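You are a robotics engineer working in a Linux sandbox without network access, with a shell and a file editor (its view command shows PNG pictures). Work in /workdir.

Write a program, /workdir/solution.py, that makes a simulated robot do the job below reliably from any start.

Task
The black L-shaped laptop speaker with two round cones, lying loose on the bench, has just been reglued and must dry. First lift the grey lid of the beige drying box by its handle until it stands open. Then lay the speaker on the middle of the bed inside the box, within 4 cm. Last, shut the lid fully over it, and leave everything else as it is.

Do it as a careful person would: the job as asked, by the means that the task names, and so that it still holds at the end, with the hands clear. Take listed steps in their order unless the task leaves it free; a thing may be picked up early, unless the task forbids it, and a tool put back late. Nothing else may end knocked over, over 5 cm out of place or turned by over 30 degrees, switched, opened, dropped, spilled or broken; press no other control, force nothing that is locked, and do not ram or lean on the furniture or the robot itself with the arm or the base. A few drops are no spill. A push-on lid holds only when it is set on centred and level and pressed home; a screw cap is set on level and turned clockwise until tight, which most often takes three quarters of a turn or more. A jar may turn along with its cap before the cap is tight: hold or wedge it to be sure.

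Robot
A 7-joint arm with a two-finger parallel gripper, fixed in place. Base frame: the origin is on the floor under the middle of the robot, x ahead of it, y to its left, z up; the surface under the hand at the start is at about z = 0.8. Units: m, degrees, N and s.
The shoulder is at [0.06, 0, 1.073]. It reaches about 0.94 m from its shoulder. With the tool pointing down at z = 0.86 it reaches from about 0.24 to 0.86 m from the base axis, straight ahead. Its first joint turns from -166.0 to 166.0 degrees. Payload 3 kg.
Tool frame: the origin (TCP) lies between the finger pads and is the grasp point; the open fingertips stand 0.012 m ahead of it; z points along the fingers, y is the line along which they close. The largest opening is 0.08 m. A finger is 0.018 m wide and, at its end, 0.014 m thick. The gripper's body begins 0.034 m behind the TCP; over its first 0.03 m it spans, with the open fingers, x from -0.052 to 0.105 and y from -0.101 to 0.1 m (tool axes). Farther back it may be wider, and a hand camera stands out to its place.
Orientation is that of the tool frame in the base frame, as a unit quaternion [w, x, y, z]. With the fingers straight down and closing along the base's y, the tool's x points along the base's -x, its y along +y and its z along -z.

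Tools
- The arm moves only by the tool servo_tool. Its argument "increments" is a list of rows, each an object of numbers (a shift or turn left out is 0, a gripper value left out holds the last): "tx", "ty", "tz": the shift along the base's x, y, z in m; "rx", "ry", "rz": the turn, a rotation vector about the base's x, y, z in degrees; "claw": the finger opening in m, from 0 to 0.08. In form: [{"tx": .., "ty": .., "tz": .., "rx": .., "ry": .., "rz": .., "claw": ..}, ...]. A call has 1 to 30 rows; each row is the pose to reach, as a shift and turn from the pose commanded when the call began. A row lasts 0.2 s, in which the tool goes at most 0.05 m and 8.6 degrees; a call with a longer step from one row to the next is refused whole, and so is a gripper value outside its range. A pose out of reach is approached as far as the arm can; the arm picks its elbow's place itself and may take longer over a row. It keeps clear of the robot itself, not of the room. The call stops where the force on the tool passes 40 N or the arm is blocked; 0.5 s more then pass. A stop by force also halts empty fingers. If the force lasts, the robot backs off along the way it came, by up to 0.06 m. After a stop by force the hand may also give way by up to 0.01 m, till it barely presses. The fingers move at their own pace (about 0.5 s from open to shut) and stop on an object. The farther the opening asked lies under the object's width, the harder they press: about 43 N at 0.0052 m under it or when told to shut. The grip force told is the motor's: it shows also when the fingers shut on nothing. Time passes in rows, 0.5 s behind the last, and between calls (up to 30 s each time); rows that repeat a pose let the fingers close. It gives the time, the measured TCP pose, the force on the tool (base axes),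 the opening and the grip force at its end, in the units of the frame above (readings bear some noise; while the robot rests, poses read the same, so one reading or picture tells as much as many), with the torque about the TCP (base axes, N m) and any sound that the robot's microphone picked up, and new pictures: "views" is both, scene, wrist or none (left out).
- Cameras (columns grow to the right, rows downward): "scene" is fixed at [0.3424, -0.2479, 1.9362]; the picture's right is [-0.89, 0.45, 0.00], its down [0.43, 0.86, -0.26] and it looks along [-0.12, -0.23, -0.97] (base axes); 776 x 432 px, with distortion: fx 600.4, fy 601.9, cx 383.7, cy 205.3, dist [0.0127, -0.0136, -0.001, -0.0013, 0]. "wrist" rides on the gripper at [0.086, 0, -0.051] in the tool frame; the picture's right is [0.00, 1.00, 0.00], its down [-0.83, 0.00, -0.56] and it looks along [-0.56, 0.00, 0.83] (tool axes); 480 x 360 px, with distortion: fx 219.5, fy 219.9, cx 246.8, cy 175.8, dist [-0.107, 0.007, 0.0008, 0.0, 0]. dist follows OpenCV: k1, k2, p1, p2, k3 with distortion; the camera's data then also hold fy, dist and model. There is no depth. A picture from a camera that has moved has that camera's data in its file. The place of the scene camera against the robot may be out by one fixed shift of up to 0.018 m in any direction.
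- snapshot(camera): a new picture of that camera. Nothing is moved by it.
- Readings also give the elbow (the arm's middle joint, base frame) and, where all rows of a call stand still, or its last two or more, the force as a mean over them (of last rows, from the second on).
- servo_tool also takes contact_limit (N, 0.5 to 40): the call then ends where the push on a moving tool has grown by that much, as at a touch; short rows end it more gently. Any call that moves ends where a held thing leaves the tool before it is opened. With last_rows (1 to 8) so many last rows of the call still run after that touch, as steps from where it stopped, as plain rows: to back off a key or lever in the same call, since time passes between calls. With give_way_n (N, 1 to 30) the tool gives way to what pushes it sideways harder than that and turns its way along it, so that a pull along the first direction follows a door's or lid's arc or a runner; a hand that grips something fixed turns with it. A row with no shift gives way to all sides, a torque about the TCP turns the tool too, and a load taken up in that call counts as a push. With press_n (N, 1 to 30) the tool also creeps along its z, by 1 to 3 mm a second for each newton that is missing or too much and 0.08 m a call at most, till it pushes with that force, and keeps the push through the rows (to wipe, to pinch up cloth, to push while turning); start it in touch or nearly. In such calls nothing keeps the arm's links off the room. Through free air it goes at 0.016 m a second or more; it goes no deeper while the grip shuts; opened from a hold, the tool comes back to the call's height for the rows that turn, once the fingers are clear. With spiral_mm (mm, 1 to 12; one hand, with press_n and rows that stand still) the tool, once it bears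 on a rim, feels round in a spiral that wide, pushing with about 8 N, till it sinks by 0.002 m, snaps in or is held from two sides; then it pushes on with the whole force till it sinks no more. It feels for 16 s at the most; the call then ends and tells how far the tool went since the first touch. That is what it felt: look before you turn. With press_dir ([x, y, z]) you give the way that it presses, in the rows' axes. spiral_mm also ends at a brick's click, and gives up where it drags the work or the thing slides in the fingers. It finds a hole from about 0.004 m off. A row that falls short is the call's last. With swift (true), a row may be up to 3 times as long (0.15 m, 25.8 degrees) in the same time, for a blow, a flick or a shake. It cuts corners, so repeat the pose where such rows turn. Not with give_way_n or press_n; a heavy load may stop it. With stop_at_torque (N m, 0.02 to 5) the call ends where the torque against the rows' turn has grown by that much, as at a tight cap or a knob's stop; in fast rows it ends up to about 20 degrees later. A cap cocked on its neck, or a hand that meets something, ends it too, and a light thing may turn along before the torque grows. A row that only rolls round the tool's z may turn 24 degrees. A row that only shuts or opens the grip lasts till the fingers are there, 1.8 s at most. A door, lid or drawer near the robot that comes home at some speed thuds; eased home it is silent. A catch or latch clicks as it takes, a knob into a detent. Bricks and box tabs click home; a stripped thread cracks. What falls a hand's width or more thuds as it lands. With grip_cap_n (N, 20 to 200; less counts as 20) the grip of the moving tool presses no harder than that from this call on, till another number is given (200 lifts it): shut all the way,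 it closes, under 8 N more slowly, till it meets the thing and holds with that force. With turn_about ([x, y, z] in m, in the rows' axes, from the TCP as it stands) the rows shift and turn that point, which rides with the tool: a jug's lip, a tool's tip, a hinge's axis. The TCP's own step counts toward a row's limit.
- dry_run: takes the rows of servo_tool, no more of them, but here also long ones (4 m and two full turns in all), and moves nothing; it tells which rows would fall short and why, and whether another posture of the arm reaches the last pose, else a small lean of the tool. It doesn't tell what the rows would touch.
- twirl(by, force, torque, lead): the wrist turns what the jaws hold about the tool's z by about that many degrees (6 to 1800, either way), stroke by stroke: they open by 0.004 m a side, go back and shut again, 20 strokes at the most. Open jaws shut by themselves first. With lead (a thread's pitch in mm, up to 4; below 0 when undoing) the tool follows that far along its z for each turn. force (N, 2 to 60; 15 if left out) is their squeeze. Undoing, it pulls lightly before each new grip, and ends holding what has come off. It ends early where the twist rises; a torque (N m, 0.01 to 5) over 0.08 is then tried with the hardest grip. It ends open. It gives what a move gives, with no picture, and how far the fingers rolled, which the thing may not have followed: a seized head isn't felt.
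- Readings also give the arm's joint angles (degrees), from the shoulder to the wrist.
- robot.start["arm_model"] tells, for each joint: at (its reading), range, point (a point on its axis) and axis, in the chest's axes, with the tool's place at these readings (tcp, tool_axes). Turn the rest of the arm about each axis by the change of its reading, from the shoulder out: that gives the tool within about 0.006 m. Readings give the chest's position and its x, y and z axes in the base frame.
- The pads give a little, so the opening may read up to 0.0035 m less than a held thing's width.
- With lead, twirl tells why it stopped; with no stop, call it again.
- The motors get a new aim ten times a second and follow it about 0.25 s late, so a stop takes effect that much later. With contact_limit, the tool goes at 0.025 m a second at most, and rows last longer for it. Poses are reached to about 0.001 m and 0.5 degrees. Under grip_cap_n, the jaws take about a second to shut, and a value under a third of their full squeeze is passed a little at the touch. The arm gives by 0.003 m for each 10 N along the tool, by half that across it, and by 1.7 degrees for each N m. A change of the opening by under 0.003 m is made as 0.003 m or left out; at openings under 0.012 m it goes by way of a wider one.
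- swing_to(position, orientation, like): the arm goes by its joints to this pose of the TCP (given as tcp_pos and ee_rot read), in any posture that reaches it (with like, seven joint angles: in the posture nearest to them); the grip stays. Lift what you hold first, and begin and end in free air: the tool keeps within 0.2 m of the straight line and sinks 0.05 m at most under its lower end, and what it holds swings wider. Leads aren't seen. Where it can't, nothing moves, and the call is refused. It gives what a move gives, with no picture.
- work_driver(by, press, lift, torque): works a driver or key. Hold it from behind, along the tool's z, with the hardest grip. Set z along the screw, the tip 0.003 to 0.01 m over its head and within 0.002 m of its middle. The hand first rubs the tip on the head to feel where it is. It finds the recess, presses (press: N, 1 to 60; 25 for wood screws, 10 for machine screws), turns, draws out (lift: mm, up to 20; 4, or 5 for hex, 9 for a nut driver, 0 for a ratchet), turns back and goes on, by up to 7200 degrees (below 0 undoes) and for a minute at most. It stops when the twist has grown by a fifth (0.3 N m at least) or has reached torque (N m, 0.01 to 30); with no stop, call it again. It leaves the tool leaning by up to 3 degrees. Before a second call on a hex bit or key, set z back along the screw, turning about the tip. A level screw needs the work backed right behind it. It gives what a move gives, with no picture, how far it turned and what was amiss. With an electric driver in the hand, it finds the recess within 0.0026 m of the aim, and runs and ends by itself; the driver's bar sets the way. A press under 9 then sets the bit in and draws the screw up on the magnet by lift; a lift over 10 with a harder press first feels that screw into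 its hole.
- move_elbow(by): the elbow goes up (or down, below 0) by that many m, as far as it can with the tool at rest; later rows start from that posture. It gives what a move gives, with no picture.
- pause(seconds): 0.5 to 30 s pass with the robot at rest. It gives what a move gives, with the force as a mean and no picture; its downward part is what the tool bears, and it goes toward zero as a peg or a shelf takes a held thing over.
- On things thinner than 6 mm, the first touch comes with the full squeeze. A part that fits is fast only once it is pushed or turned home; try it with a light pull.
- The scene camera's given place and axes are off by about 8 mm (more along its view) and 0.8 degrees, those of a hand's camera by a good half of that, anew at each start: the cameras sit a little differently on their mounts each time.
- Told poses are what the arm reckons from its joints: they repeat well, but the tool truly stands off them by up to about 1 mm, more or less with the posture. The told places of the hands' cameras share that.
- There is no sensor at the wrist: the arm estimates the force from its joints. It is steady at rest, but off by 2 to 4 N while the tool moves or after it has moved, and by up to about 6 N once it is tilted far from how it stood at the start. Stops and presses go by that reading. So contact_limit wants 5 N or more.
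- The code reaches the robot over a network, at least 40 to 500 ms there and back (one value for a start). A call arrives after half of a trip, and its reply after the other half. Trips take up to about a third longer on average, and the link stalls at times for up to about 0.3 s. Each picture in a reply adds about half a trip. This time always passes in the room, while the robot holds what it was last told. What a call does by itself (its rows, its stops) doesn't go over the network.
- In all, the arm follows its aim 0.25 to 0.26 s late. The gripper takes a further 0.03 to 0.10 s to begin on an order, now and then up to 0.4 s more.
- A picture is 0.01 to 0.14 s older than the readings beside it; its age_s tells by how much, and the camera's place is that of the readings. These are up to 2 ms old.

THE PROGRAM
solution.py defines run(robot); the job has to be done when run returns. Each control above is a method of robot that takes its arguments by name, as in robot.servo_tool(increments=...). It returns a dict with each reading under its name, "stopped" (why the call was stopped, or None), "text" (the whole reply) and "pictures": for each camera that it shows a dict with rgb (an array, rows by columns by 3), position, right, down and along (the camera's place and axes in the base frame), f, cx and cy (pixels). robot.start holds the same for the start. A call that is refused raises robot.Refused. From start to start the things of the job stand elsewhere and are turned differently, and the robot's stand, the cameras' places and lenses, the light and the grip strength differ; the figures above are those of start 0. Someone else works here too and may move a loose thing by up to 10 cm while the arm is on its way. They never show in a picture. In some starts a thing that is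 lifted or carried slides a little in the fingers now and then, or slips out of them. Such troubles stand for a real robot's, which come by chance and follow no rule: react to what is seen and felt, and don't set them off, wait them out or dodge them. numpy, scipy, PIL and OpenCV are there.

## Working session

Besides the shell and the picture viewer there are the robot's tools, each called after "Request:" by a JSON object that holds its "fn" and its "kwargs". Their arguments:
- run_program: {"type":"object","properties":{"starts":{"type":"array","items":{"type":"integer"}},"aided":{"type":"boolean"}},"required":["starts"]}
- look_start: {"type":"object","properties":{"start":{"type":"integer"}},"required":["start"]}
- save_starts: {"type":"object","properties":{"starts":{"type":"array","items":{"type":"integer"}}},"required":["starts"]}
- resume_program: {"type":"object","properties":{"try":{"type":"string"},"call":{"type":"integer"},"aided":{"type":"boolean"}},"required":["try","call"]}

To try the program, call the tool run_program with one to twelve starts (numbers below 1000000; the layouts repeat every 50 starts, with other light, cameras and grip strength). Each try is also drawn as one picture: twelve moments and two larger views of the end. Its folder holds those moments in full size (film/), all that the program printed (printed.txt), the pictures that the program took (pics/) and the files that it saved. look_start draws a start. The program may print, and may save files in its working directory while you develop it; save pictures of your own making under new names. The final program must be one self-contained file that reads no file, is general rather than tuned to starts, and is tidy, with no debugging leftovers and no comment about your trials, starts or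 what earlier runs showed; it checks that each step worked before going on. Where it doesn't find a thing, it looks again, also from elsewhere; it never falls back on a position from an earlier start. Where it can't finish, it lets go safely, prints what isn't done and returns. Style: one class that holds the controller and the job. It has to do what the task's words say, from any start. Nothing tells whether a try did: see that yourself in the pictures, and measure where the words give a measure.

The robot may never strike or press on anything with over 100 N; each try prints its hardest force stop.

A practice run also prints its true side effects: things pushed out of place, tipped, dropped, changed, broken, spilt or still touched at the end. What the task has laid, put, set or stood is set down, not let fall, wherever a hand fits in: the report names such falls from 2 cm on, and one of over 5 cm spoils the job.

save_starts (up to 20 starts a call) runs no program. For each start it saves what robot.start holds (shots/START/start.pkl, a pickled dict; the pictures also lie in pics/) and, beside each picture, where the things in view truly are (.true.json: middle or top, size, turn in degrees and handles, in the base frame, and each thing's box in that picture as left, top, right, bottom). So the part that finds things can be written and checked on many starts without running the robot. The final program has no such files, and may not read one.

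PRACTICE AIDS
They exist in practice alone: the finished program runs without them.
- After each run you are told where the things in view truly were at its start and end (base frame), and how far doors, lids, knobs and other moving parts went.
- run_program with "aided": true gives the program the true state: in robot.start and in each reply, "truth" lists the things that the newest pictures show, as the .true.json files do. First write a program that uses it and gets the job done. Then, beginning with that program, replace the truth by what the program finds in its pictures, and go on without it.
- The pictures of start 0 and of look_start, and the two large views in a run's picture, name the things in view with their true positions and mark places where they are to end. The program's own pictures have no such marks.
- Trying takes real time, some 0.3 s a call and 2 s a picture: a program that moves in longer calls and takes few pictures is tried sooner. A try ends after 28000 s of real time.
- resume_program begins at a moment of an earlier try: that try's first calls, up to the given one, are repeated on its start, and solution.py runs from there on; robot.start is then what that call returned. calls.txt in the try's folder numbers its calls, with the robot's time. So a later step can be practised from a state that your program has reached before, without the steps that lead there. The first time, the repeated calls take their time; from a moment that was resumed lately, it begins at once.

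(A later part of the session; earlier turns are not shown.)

View /workdir/runs/014_start58/film.png

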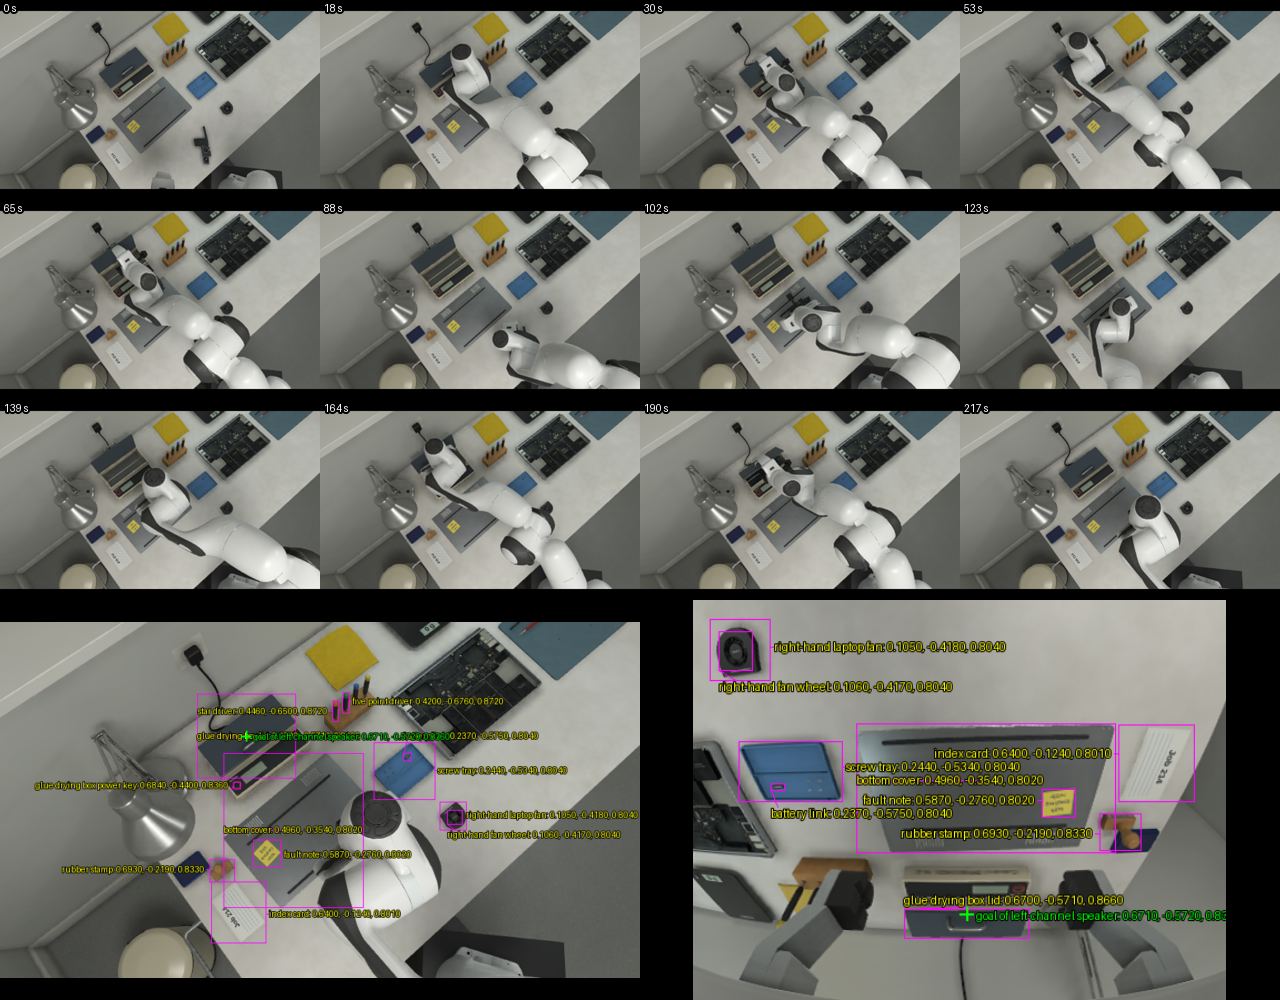

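Request:
{"fn": "run_program", "kwargs": {"starts": [61,63,64,65,66,67,68,70,71,72,74,75], "aided": true}}

```text
start 61: the program ran to its end; ended at 242 s after 147 calls; force stops 0; side effects: none; picture: runs/015_start61/film.png
truly, at the start (base frame, m): glue drying box lid middle [0.878, 0.12, 0.866], turned to -0.0 degrees (shut 0.0, open 100.0); left-channel speaker middle [0.345, 0.18, 0.805], turned -15.0 degrees; glue drying box bed top [0.88, 0.12, 0.836], turned -90.0 degrees; bottom cover middle [0.601, 0.15, 0.802], turned -88.0 degrees; fault note middle [0.61, 0.27, 0.802], turned -82.0 degrees
truly, at the end (base frame, m): glue drying box lid middle [0.878, 0.12, 0.866], turned to -0.0 degrees (shut 0.0, open 100.0); glue drying box bed top [0.88, 0.12, 0.836], turned -90.0 degrees; bottom cover middle [0.609, 0.151, 0.802], turned -87.0 degrees; fault note middle [0.616, 0.271, 0.802], turned -81.0 degrees; screw tray middle [0.55, -0.155, 0.804], turned -90.0 degrees; right-hand laptop fan middle [0.37, -0.171, 0.804], turned -90.0 degrees; right-hand fan wheel middle [0.37, -0.17, 0.804], turned to -0.0 degrees (shut 0.0, open 360.0); index card middle [0.54, 0.415, 0.801], turned 0.0 degrees; rubber stamp middle [0.645, 0.385, 0.833], turned -90.0 degrees; star driver middle [0.775, -0.095, 0.872], turned -90.0 degrees; glue drying box power key middle [0.795, 0.223, 0.836], slid to -0.0 (shut 0.0, open 0.002); battery link middle [0.574, -0.189, 0.804], turned -82.0 degrees; five point driver middle [0.775, -0.131, 0.872], turned -90.0 degrees
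truly, parts that move: glue drying box lid turns from 0 (shut) to 100 (open) degrees: -0 at the start, -0 to 98.3 on the way, -0 at the end; right-hand fan wheel turns from 0 (shut) to 360 (open) degrees: -0 at the start, -0 to -0 on the way, -0 at the end; glue drying box power key slides from 0 (shut) to 2 (open) mm: -0 at the start, -0 to -0 on the way, -0 at the end; desk lamp switch slides from 0 (shut) to 2 (open) mm: -0 at the start, -0 to -0 on the way, -0 at the end
END t 241.8 calls 147

start 63: the program ran to its end; ended at 180 s after 108 calls; force stops 0; side effects: none; picture: runs/015_start63/film.png
truly, at the start (base frame, m): glue drying box lid middle [0.776, -0.465, 0.866], turned to -0.0 degrees (shut 0.0, open 100.0); left-channel speaker middle [0.307, -0.114, 0.805], turned -169.0 degrees; glue drying box bed top [0.777, -0.466, 0.836], turned -135.0 degrees; right-hand fan wheel middle [0.212, -0.311, 0.804], turned to -0.0 degrees (shut 0.0, open 360.0); right-hand laptop fan middle [0.211, -0.312, 0.804], turned -135.0 degrees; screw tray middle [0.35, -0.428, 0.804], turned -135.0 degrees; battery link middle [0.343, -0.469, 0.804], turned -127.0 degrees; laptop middle [0.186, -0.681, 0.813], turned -135.0 degrees; port board middle [0.346, -0.618, 0.817], turned -135.0 degrees; laptop lid middle [0.185, -0.68, 0.802], turned to -0.0 degrees (shut 0.0, open 125.0)
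truly, at the end (base frame, m): glue drying box lid middle [0.776, -0.465, 0.866], turned to -0.0 degrees (shut 0.0, open 100.0); glue drying box bed top [0.777, -0.466, 0.836], turned -135.0 degrees; bottom cover middle [0.602, -0.248, 0.802], turned -133.0 degrees; fault note middle [0.693, -0.17, 0.802], turned -127.0 degrees; screw tray middle [0.35, -0.428, 0.804], turned -135.0 degrees; right-hand laptop fan middle [0.211, -0.312, 0.804], turned -135.0 degrees; right-hand fan wheel middle [0.212, -0.311, 0.804], turned to -0.0 degrees (shut 0.0, open 360.0); index card middle [0.746, -0.018, 0.801], turned -45.0 degrees; rubber stamp middle [0.799, -0.113, 0.833], turned -135.0 degrees; star driver middle [0.552, -0.544, 0.872], turned -135.0 degrees; glue drying box power key middle [0.791, -0.334, 0.836], slid to -0.0 (shut 0.0, open 0.002); battery link middle [0.343, -0.469, 0.804], turned -127.0 degrees; five point driver middle [0.526, -0.57, 0.872], turned -135.0 degrees
truly, parts that move: glue drying box lid turns from 0 (shut) to 100 (open) degrees: -0 at the start, -0 to 98.4 on the way, -0 at the end; right-hand fan wheel turns from 0 (shut) to 360 (open) degrees: -0 at the start, -0 to -0 on the way, -0 at the end; laptop lid turns from 0 (shut) to 125 (open) degrees: -0 at the start, -0 to -0 on the way, -0 at the end; glue drying box power key slides from 0 (shut) to 2 (open) mm: -0 at the start, -0 to -0 on the way, -0 at the end; desk lamp switch slides from 0 (shut) to 2 (open) mm: -0 at the start, -0 to -0 on the way, -0 at the end
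END t 180.0 calls 108

start 64: the program ran to its end; ended at 426 s after 251 calls; force stops 0; side effects: none; picture: runs/015_start64/film.png
truly, at the start (base frame, m): glue drying box lid middle [0.878, 0.12, 0.866], turned to -0.0 degrees (shut 0.0, open 100.0); left-channel speaker middle [0.382, 0.218, 0.805], turned -137.0 degrees; glue drying box bed top [0.88, 0.12, 0.836], turned -90.0 degrees; bottom cover middle [0.601, 0.15, 0.802], turned -88.0 degrees
truly, at the end (base frame, m): glue drying box lid middle [0.878, 0.12, 0.866], turned to -0.0 degrees (shut 0.0, open 100.0); glue drying box bed top [0.88, 0.12, 0.836], turned -90.0 degrees; bottom cover middle [0.601, 0.15, 0.802], turned -88.0 degrees; fault note middle [0.61, 0.27, 0.802], turned -82.0 degrees; screw tray middle [0.55, -0.155, 0.804], turned -90.0 degrees; right-hand laptop fan middle [0.37, -0.171, 0.804], turned -90.0 degrees; right-hand fan wheel middle [0.37, -0.17, 0.804], turned to -0.0 degrees (shut 0.0, open 360.0); index card middle [0.54, 0.415, 0.801], turned 0.0 degrees; rubber stamp middle [0.645, 0.385, 0.833], turned -90.0 degrees; star driver middle [0.775, -0.095, 0.872], turned -90.0 degrees; glue drying box power key middle [0.795, 0.223, 0.836], slid to -0.0 (shut 0.0, open 0.002); battery link middle [0.574, -0.189, 0.804], turned -82.0 degrees; five point driver middle [0.775, -0.131, 0.872], turned -90.0 degrees
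truly, parts that move: glue drying box lid turns from 0 (shut) to 100 (open) degrees: -0 at the start, -0 to 98.7 on the way, -0 at the end; right-hand fan wheel turns from 0 (shut) to 360 (open) degrees: -0 at the start, -0 to -0 on the way, -0 at the end; glue drying box power key slides from 0 (shut) to 2 (open) mm: -0 at the start, -0 to -0 on the way, -0 at the end; desk lamp switch slides from 0 (shut) to 2 (open) mm: -0 at the start, -0 to -0 on the way, -0 at the end
END t 425.3 calls 251

start 65: the program ran to its end; ended at 199 s after 106 calls; force stops 0; side effects: none; picture: runs/015_start65/film.png
truly, at the start (base frame, m): glue drying box lid middle [0.878, 0.22, 0.866], turned to -0.0 degrees (shut 0.0, open 100.0); left-channel speaker middle [0.305, 0.135, 0.805], turned -21.0 degrees; glue drying box bed top [0.88, 0.22, 0.836], turned -90.0 degrees; right-hand laptop fan middle [0.37, -0.071, 0.804], turned -90.0 degrees; right-hand fan wheel middle [0.37, -0.07, 0.804], turned to -0.0 degrees (shut 0.0, open 360.0); screw tray middle [0.55, -0.055, 0.804], turned -90.0 degrees; bottom cover middle [0.601, 0.25, 0.802], turned -88.0 degrees; battery link middle [0.574, -0.089, 0.804], turned -82.0 degrees
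truly, at the end (base frame, m): glue drying box lid middle [0.878, 0.22, 0.866], turned to -0.0 degrees (shut 0.0, open 100.0); glue drying box bed top [0.88, 0.22, 0.836], turned -90.0 degrees; bottom cover middle [0.601, 0.25, 0.802], turned -88.0 degrees; fault note middle [0.61, 0.37, 0.802], turned -82.0 degrees; screw tray middle [0.55, -0.055, 0.804], turned -90.0 degrees; right-hand laptop fan middle [0.37, -0.071, 0.804], turned -90.0 degrees; right-hand fan wheel middle [0.37, -0.07, 0.804], turned to -0.0 degrees (shut 0.0, open 360.0); index card middle [0.54, 0.515, 0.801], turned 0.0 degrees; rubber stamp middle [0.645, 0.485, 0.833], turned -90.0 degrees; star driver middle [0.775, 0.005, 0.872], turned -90.0 degrees; glue drying box power key middle [0.795, 0.323, 0.836], slid to -0.0 (shut 0.0, open 0.002); battery link middle [0.574, -0.089, 0.804], turned -82.0 degrees; five point driver middle [0.775, -0.031, 0.872], turned -90.0 degrees
truly, parts that move: glue drying box lid turns from 0 (shut) to 100 (open) degrees: -0 at the start, -0 to 98.7 on the way, -0 at the end; right-hand fan wheel turns from 0 (shut) to 360 (open) degrees: -0 at the start, -0 to -0 on the way, -0 at the end; glue drying box power key slides from 0 (shut) to 2 (open) mm: -0 at the start, -0 to -0 on the way, -0 at the end; desk lamp switch slides from 0 (shut) to 2 (open) mm: -0 at the start, -0 to -0 on the way, -0 at the end
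END t 198.4 calls 106

start 66: the program ran to its end; ended at 157 s after 89 calls; force stops 1, the hardest at 40 N; side effects: none; picture: runs/015_start66/film.png
truly, at the start (base frame, m): glue drying box lid middle [0.878, 0.12, 0.866], turned to -0.0 degrees (shut 0.0, open 100.0); left-channel speaker middle [0.408, 0.181, 0.805], turned 85.0 degrees; glue drying box bed top [0.88, 0.12, 0.836], turned -90.0 degrees; screw tray middle [0.55, -0.155, 0.804], turned -90.0 degrees; battery link middle [0.574, -0.189, 0.804], turned -82.0 degrees; right-hand fan wheel middle [0.37, -0.17, 0.804], turned to -0.0 degrees (shut 0.0, open 360.0); right-hand laptop fan middle [0.37, -0.171, 0.804], turned -90.0 degrees; port board middle [0.682, -0.292, 0.817], turned -90.0 degrees; flat driver middle [0.776, -0.204, 0.872], turned -90.0 degrees; cross driver middle [0.776, -0.167, 0.872], turned -90.0 degrees; five point driver middle [0.775, -0.131, 0.872], turned -90.0 degrees; star driver middle [0.775, -0.095, 0.872], turned -90.0 degrees; laptop middle [0.613, -0.45, 0.813], turned -90.0 degrees; driver block middle [0.775, -0.15, 0.821], turned -90.0 degrees; laptop lid middle [0.611, -0.45, 0.802], turned to -0.0 degrees (shut 0.0, open 125.0); logic board middle [0.669, -0.474, 0.814], turned -90.0 degrees
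truly, at the end (base frame, m): glue drying box lid middle [0.878, 0.12, 0.866], turned to -0.0 degrees (shut 0.0, open 100.0); glue drying box bed top [0.88, 0.12, 0.836], turned -90.0 degrees; bottom cover middle [0.601, 0.15, 0.802], turned -88.0 degrees; fault note middle [0.61, 0.27, 0.802], turned -82.0 degrees; screw tray middle [0.55, -0.155, 0.804], turned -90.0 degrees; right-hand laptop fan middle [0.37, -0.171, 0.804], turned -90.0 degrees; right-hand fan wheel middle [0.37, -0.17, 0.804], turned to -0.0 degrees (shut 0.0, open 360.0); index card middle [0.54, 0.415, 0.801], turned 0.0 degrees; rubber stamp middle [0.645, 0.385, 0.833], turned -90.0 degrees; star driver middle [0.775, -0.095, 0.872], turned -90.0 degrees; glue drying box power key middle [0.795, 0.223, 0.836], slid to -0.0 (shut 0.0, open 0.002); battery link middle [0.574, -0.189, 0.804], turned -82.0 degrees; five point driver middle [0.775, -0.131, 0.872], turned -90.0 degrees
truly, parts that move: glue drying box lid turns from 0 (shut) to 100 (open) degrees: -0 at the start, -0 to 98.8 on the way, -0 at the end; right-hand fan wheel turns from 0 (shut) to 360 (open) degrees: -0 at the start, -0 to -0 on the way, -0 at the end; laptop lid turns from 0 (shut) to 125 (open) degrees: -0 at the start, -0 to -0 on the way, -0 at the end; glue drying box power key slides from 0 (shut) to 2 (open) mm: -0 at the start, -0 to -0 on the way, -0 at the end; desk lamp switch slides from 0 (shut) to 2 (open) mm: -0 at the start, -0 to -0 on the way, -0 at the end
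END t 156.6 calls 89

start 67: the program ran to its end; ended at 195 s after 122 calls; force stops 0; side effects: none; picture: runs/015_start67/film.png
truly, at the start (base frame, m): glue drying box lid middle [0.878, 0.12, 0.866], turned to -0.0 degrees (shut 0.0, open 100.0); left-channel speaker middle [0.325, 0.194, 0.805], turned 24.0 degrees; glue drying box bed top [0.88, 0.12, 0.836], turned -90.0 degrees; index card middle [0.54, 0.415, 0.801], turned 0.0 degrees; rubber stamp middle [0.645, 0.385, 0.833], turned -90.0 degrees; fault note middle [0.61, 0.27, 0.802], turned -82.0 degrees; ink pad middle [0.7, 0.445, 0.805], turned -90.0 degrees; bottom cover middle [0.601, 0.15, 0.802], turned -88.0 degrees
truly, at the end (base frame, m): glue drying box lid middle [0.878, 0.12, 0.866], turned to -0.0 degrees (shut 0.0, open 100.0); glue drying box bed top [0.88, 0.12, 0.836], turned -90.0 degrees; bottom cover middle [0.601, 0.15, 0.802], turned -88.0 degrees; fault note middle [0.61, 0.27, 0.802], turned -82.0 degrees; screw tray middle [0.55, -0.155, 0.804], turned -90.0 degrees; right-hand laptop fan middle [0.37, -0.171, 0.804], turned -90.0 degrees; right-hand fan wheel middle [0.37, -0.17, 0.804], turned to -0.0 degrees (shut 0.0, open 360.0); index card middle [0.54, 0.415, 0.801], turned 0.0 degrees; rubber stamp middle [0.645, 0.385, 0.833], turned -90.0 degrees; star driver middle [0.775, -0.095, 0.872], turned -90.0 degrees; glue drying box power key middle [0.795, 0.223, 0.836], slid to -0.0 (shut 0.0, open 0.002); battery link middle [0.574, -0.189, 0.804], turned -82.0 degrees; five point driver middle [0.775, -0.131, 0.872], turned -90.0 degrees
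truly, parts that move: glue drying box lid turns from 0 (shut) to 100 (open) degrees: -0 at the start, -0 to 98 on the way, -0 at the end; right-hand fan wheel turns from 0 (shut) to 360 (open) degrees: -0 at the start, -0 to -0 on the way, -0 at the end; glue drying box power key slides from 0 (shut) to 2 (open) mm: -0 at the start, -0 to -0 on the way, -0 at the end; desk lamp switch slides from 0 (shut) to 2 (open) mm: -0 at the start, -0 to -0 on the way, -0 at the end
END t 195.4 calls 122

start 68: the program ran to its end; ended at 213 s after 117 calls; force stops 0; side effects: none; picture: runs/015_start68/film.png
truly, at the start (base frame, m): glue drying box lid middle [0.878, -0.08, 0.866], turned to -0.0 degrees (shut 0.0, open 100.0); left-channel speaker middle [0.303, -0.166, 0.805], turned 68.0 degrees; glue drying box bed top [0.879, -0.08, 0.836], turned -90.0 degrees; index card middle [0.54, 0.215, 0.801], turned 0.0 degrees; fault note middle [0.61, 0.07, 0.802], turned -82.0 degrees; rubber stamp middle [0.645, 0.185, 0.833], turned -90.0 degrees; bottom cover middle [0.601, -0.05, 0.802], turned -88.0 degrees
truly, at the end (base frame, m): glue drying box lid middle [0.878, -0.08, 0.866], turned to -0.0 degrees (shut 0.0, open 100.0); glue drying box bed top [0.879, -0.08, 0.836], turned -90.0 degrees; bottom cover middle [0.602, -0.051, 0.802], turned -88.0 degrees; fault note middle [0.61, 0.069, 0.802], turned -82.0 degrees; screw tray middle [0.55, -0.355, 0.804], turned -90.0 degrees; right-hand laptop fan middle [0.37, -0.371, 0.804], turned -90.0 degrees; right-hand fan wheel middle [0.37, -0.37, 0.804], turned to -0.0 degrees (shut 0.0, open 360.0); index card middle [0.54, 0.215, 0.801], turned 0.0 degrees; rubber stamp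 middle [0.645, 0.185, 0.833], turned -90.0 degrees; star driver middle [0.775, -0.295, 0.872], turned -90.0 degrees; glue drying box power key middle [0.795, 0.023, 0.836], slid to -0.0 (shut 0.0, open 0.002); battery link middle [0.574, -0.389, 0.804], turned -82.0 degrees; five point driver middle [0.775, -0.331, 0.872], turned -90.0 degrees
truly, parts that move: glue drying box lid turns from 0 (shut) to 100 (open) degrees: -0 at the start, -0 to 98.3 on the way, -0 at the end; glue drying box power key slides from 0 (shut) to 2 (open) mm: -0 at the start, -0 to -0 on the way, -0 at the end; right-hand fan wheel turns from 0 (shut) to 360 (open) degrees: -0 at the start, -0 to -0 on the way, -0 at the end; desk lamp switch slides from 0 (shut) to 2 (open) mm: -0 at the start, -0 to -0 on the way, -0 at the end
END t 213.3 calls 117

start 70: the program ran to its end; ended at 196 s after 106 calls; force stops 0; side effects: none; picture: runs/015_start70/film.png
truly, at the start (base frame, m): glue drying box lid middle [0.706, -0.536, 0.866], turned to -0.0 degrees (shut 0.0, open 100.0); left-channel speaker middle [0.233, -0.186, 0.805], turned -65.0 degrees; glue drying box bed top [0.707, -0.537, 0.836], turned -135.0 degrees; bottom cover middle [0.532, -0.319, 0.802], turned -133.0 degrees
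truly, at the end (base frame, m): glue drying box lid middle [0.706, -0.536, 0.866], turned to -0.0 degrees (shut 0.0, open 100.0); glue drying box bed top [0.707, -0.537, 0.836], turned -135.0 degrees; bottom cover middle [0.532, -0.319, 0.802], turned -133.0 degrees; fault note middle [0.622, -0.24, 0.802], turned -127.0 degrees; screw tray middle [0.279, -0.498, 0.804], turned -135.0 degrees; right-hand laptop fan middle [0.141, -0.382, 0.804], turned -135.0 degrees; right-hand fan wheel middle [0.141, -0.382, 0.804], turned to -0.0 degrees (shut 0.0, open 360.0); index card middle [0.675, -0.088, 0.801], turned -45.0 degrees; rubber stamp middle [0.728, -0.184, 0.833], turned -135.0 degrees; star driver middle [0.481, -0.615, 0.872], turned -135.0 degrees; glue drying box power key middle [0.72, -0.404, 0.836], slid to -0.0 (shut 0.0, open 0.002); battery link middle [0.272, -0.539, 0.804], turned -127.0 degrees; five point driver middle [0.456, -0.64, 0.872], turned -135.0 degrees
truly, parts that move: glue drying box lid turns from 0 (shut) to 100 (open) degrees: -0 at the start, -0 to 98.9 on the way, -0 at the end; glue drying box power key slides from 0 (shut) to 2 (open) mm: -0 at the start, -0 to -0 on the way, -0 at the end; right-hand fan wheel turns from 0 (shut) to 360 (open) degrees: -0 at the start, -0 to -0 on the way, -0 at the end; desk lamp switch slides from 0 (shut) to 2 (open) mm: -0 at the start, -0 to -0 on the way, -0 at the end
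END t 195.9 calls 106

start 71: the program ran to its end; ended at 171 s after 107 calls; force stops 0; side effects: none; picture: runs/015_start71/film.png
truly, at the start (base frame, m): glue drying box lid middle [0.878, 0.07, 0.866], turned to -0.0 degrees (shut 0.0, open 100.0); left-channel speaker middle [0.352, 0.108, 0.805], turned -16.0 degrees; glue drying box bed top [0.88, 0.07, 0.836], turned -90.0 degrees; right-hand fan wheel middle [0.37, -0.22, 0.804], turned to -0.0 degrees (shut 0.0, open 360.0); right-hand laptop fan middle [0.37, -0.221, 0.804], turned -90.0 degrees; screw tray middle [0.55, -0.205, 0.804], turned -90.0 degrees; battery link middle [0.574, -0.239, 0.804], turned -82.0 degrees; star driver middle [0.775, -0.145, 0.872], turned -90.0 degrees; five point driver middle [0.775, -0.181, 0.872], turned -90.0 degrees; cross driver middle [0.776, -0.217, 0.872], turned -90.0 degrees; bottom cover middle [0.601, 0.1, 0.802], turned -88.0 degrees; flat driver middle [0.776, -0.254, 0.872], turned -90.0 degrees
truly, at the end (base frame, m): glue drying box lid middle [0.878, 0.07, 0.866], turned to -0.0 degrees (shut 0.0, open 100.0); glue drying box bed top [0.88, 0.07, 0.836], turned -90.0 degrees; bottom cover middle [0.601, 0.1, 0.802], turned -88.0 degrees; fault note middle [0.61, 0.22, 0.802], turned -82.0 degrees; screw tray middle [0.55, -0.205, 0.804], turned -90.0 degrees; right-hand laptop fan middle [0.37, -0.221, 0.804], turned -90.0 degrees; right-hand fan wheel middle [0.37, -0.22, 0.804], turned to -0.0 degrees (shut 0.0, open 360.0); index card middle [0.54, 0.365, 0.801], turned 0.0 degrees; rubber stamp middle [0.645, 0.335, 0.833], turned -90.0 degrees; star driver middle [0.775, -0.145, 0.872], turned -90.0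 degrees; glue drying box power key middle [0.795, 0.173, 0.836], slid to -0.0 (shut 0.0, open 0.002); battery link middle [0.574, -0.239, 0.804], turned -82.0 degrees; five point driver middle [0.775, -0.181, 0.872], turned -90.0 degrees
truly, parts that move: glue drying box lid turns from 0 (shut) to 100 (open) degrees: -0 at the start, -0 to 98.9 on the way, -0 at the end; right-hand fan wheel turns from 0 (shut) to 360 (open) degrees: -0 at the start, -0 to -0 on the way, -0 at the end; glue drying box power key slides from 0 (shut) to 2 (open) mm: -0 at the start, -0 to -0 on the way, -0 at the end; desk lamp switch slides from 0 (shut) to 2 (open) mm: -0 at the start, -0 to -0 on the way, -0 at the end
END t 171.2 calls 107

start 72: the program ran to its end; ended at 178 s after 106 calls; force stops 0; side effects: none; picture: runs/015_start72/film.png
truly, at the start (base frame, m): glue drying box lid middle [0.878, 0.07, 0.866], turned to -0.0 degrees (shut 0.0, open 100.0); left-channel speaker middle [0.322, -0.117, 0.805], turned 0.0 degrees; glue drying box bed top [0.88, 0.07, 0.836], turned -90.0 degrees; index card middle [0.54, 0.365, 0.801], turned 0.0 degrees; fault note middle [0.61, 0.22, 0.802], turned -82.0 degrees; bottom cover middle [0.601, 0.1, 0.802], turned -88.0 degrees
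truly, at the end (base frame, m): glue drying box lid middle [0.878, 0.07, 0.866], turned to -0.0 degrees (shut 0.0, open 100.0); glue drying box bed top [0.88, 0.07, 0.836], turned -90.0 degrees; bottom cover middle [0.601, 0.1, 0.802], turned -88.0 degrees; fault note middle [0.61, 0.22, 0.802], turned -82.0 degrees; screw tray middle [0.55, -0.205, 0.804], turned -90.0 degrees; right-hand laptop fan middle [0.37, -0.221, 0.804], turned -90.0 degrees; right-hand fan wheel middle [0.37, -0.22, 0.804], turned to -0.0 degrees (shut 0.0, open 360.0); index card middle [0.54, 0.365, 0.801], turned 0.0 degrees; rubber stamp middle [0.645, 0.335, 0.833], turned -90.0 degrees; star driver middle [0.775, -0.145, 0.872], turned -90.0 degrees; glue drying box power key middle [0.795, 0.173, 0.836], slid to -0.0 (shut 0.0, open 0.002); battery link middle [0.574, -0.239, 0.804], turned -82.0 degrees; five point driver middle [0.775, -0.181, 0.872], turned -90.0 degrees
truly, parts that move: glue drying box lid turns from 0 (shut) to 100 (open) degrees: -0 at the start, -0 to 98.5 on the way, -0 at the end; right-hand fan wheel turns from 0 (shut) to 360 (open) degrees: -0 at the start, -0 to -0 on the way, -0 at the end; glue drying box power key slides from 0 (shut) to 2 (open) mm: -0 at the start, -0 to -0 on the way, -0 at the end; desk lamp switch slides from 0 (shut) to 2 (open) mm: -0 at the start, -0 to -0 on the way, -0 at the end; laptop lid turns from 0 (shut) to 125 (open) degrees: -0 at the start, -0 to -0 on the way, -0 at the end
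END t 177.8 calls 106

start 74: the program ran to its end; ended at 178 s after 106 calls; force stops 0; side effects: none; picture: runs/015_start74/film.png
truly, at the start (base frame, m): glue drying box lid middle [0.878, 0.12, 0.866], turned to -0.0 degrees (shut 0.0, open 100.0); left-channel speaker middle [0.381, 0.047, 0.805], turned 121.0 degrees; glue drying box bed top [0.88, 0.12, 0.836], turned -90.0 degrees; index card middle [0.54, 0.415, 0.801], turned 0.0 degrees; fault note middle [0.61, 0.27, 0.802], turned -82.0 degrees; rubber stamp middle [0.645, 0.385, 0.833], turned -90.0 degrees; bottom cover middle [0.601, 0.15, 0.802], turned -88.0 degrees
truly, at the end (base frame, m): glue drying box lid middle [0.878, 0.12, 0.866], turned to -0.0 degrees (shut 0.0, open 100.0); glue drying box bed top [0.88, 0.12, 0.836], turned -90.0 degrees; bottom cover middle [0.601, 0.15, 0.802], turned -88.0 degrees; fault note middle [0.61, 0.27, 0.802], turned -82.0 degrees; screw tray middle [0.55, -0.155, 0.804], turned -90.0 degrees; right-hand laptop fan middle [0.37, -0.171, 0.804], turned -90.0 degrees; right-hand fan wheel middle [0.37, -0.17, 0.804], turned to -0.0 degrees (shut 0.0, open 360.0); index card middle [0.54, 0.415, 0.801], turned 0.0 degrees; rubber stamp middle [0.645, 0.385, 0.833], turned -90.0 degrees; star driver middle [0.775, -0.095, 0.872], turned -90.0 degrees; glue drying box power key middle [0.795, 0.223, 0.836], slid to -0.0 (shut 0.0, open 0.002); battery link middle [0.574, -0.189, 0.804], turned -82.0 degrees; five point driver middle [0.775, -0.131, 0.872], turned -90.0 degrees
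truly, parts that move: glue drying box lid turns from 0 (shut) to 100 (open) degrees: -0 at the start, -0 to 98 on the way, -0 at the end; glue drying box power key slides from 0 (shut) to 2 (open) mm: -0 at the start, -0 to -0 on the way, -0 at the end; right-hand fan wheel turns from 0 (shut) to 360 (open) degrees: -0 at the start, -0 to -0 on the way, -0 at the end; desk lamp switch slides from 0 (shut) to 2 (open) mm: -0 at the start, -0 to -0 on the way, -0 at the end
END t 177.8 calls 106

start 75: the program ran to its end; ended at 176 s after 107 calls; force stops 0; side effects: none; picture: runs/015_start75/film.png
truly, at the start (base frame, m): glue drying box lid middle [0.67, -0.571, 0.866], turned to -0.0 degrees (shut 0.0, open 100.0); left-channel speaker middle [0.238, -0.247, 0.805], turned 83.0 degrees; glue drying box bed top [0.671, -0.572, 0.836], turned -135.0 degrees; right-hand fan wheel middle [0.106, -0.417, 0.804], turned to -0.0 degrees (shut 0.0, open 360.0); right-hand laptop fan middle [0.105, -0.418, 0.804], turned -135.0 degrees; screw tray middle [0.244, -0.534, 0.804], turned -135.0 degrees; battery link middle [0.237, -0.575, 0.804], turned -127.0 degrees
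truly, at the end (base frame, m): glue drying box lid middle [0.67, -0.571, 0.866], turned to -0.0 degrees (shut 0.0, open 100.0); glue drying box bed top [0.671, -0.572, 0.836], turned -135.0 degrees; bottom cover middle [0.496, -0.354, 0.802], turned -133.0 degrees; fault note middle [0.587, -0.276, 0.802], turned -127.0 degrees; screw tray middle [0.244, -0.534, 0.804], turned -135.0 degrees; right-hand laptop fan middle [0.105, -0.418, 0.804], turned -135.0 degrees; right-hand fan wheel middle [0.106, -0.417, 0.804], turned to -0.0 degrees (shut 0.0, open 360.0); index card middle [0.64, -0.124, 0.801], turned -45.0 degrees; rubber stamp middle [0.693, -0.219, 0.833], turned -135.0 degrees; star driver middle [0.446, -0.65, 0.872], turned -135.0 degrees; glue drying box power key middle [0.684, -0.44, 0.836], slid to -0.0 (shut 0.0, open 0.002); battery link middle [0.237, -0.575, 0.804], turned -127.0 degrees; five point driver middle [0.42, -0.676, 0.872], turned -135.0 degrees
truly, parts that move: glue drying box lid turns from 0 (shut) to 100 (open) degrees: -0 at the start, -0 to 98 on the way, -0 at the end; right-hand fan wheel turns from 0 (shut) to 360 (open) degrees: -0 at the start, -0 to -0 on the way, -0 at the end; glue drying box power key slides from 0 (shut) to 2 (open) mm: -0 at the start, -0 to -0 on the way, -0 at the end; desk lamp switch slides from 0 (shut) to 2 (open) mm: -0 at the start, -0 to -0 on the way, -0 at the end
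END t 175.6 calls 107
```

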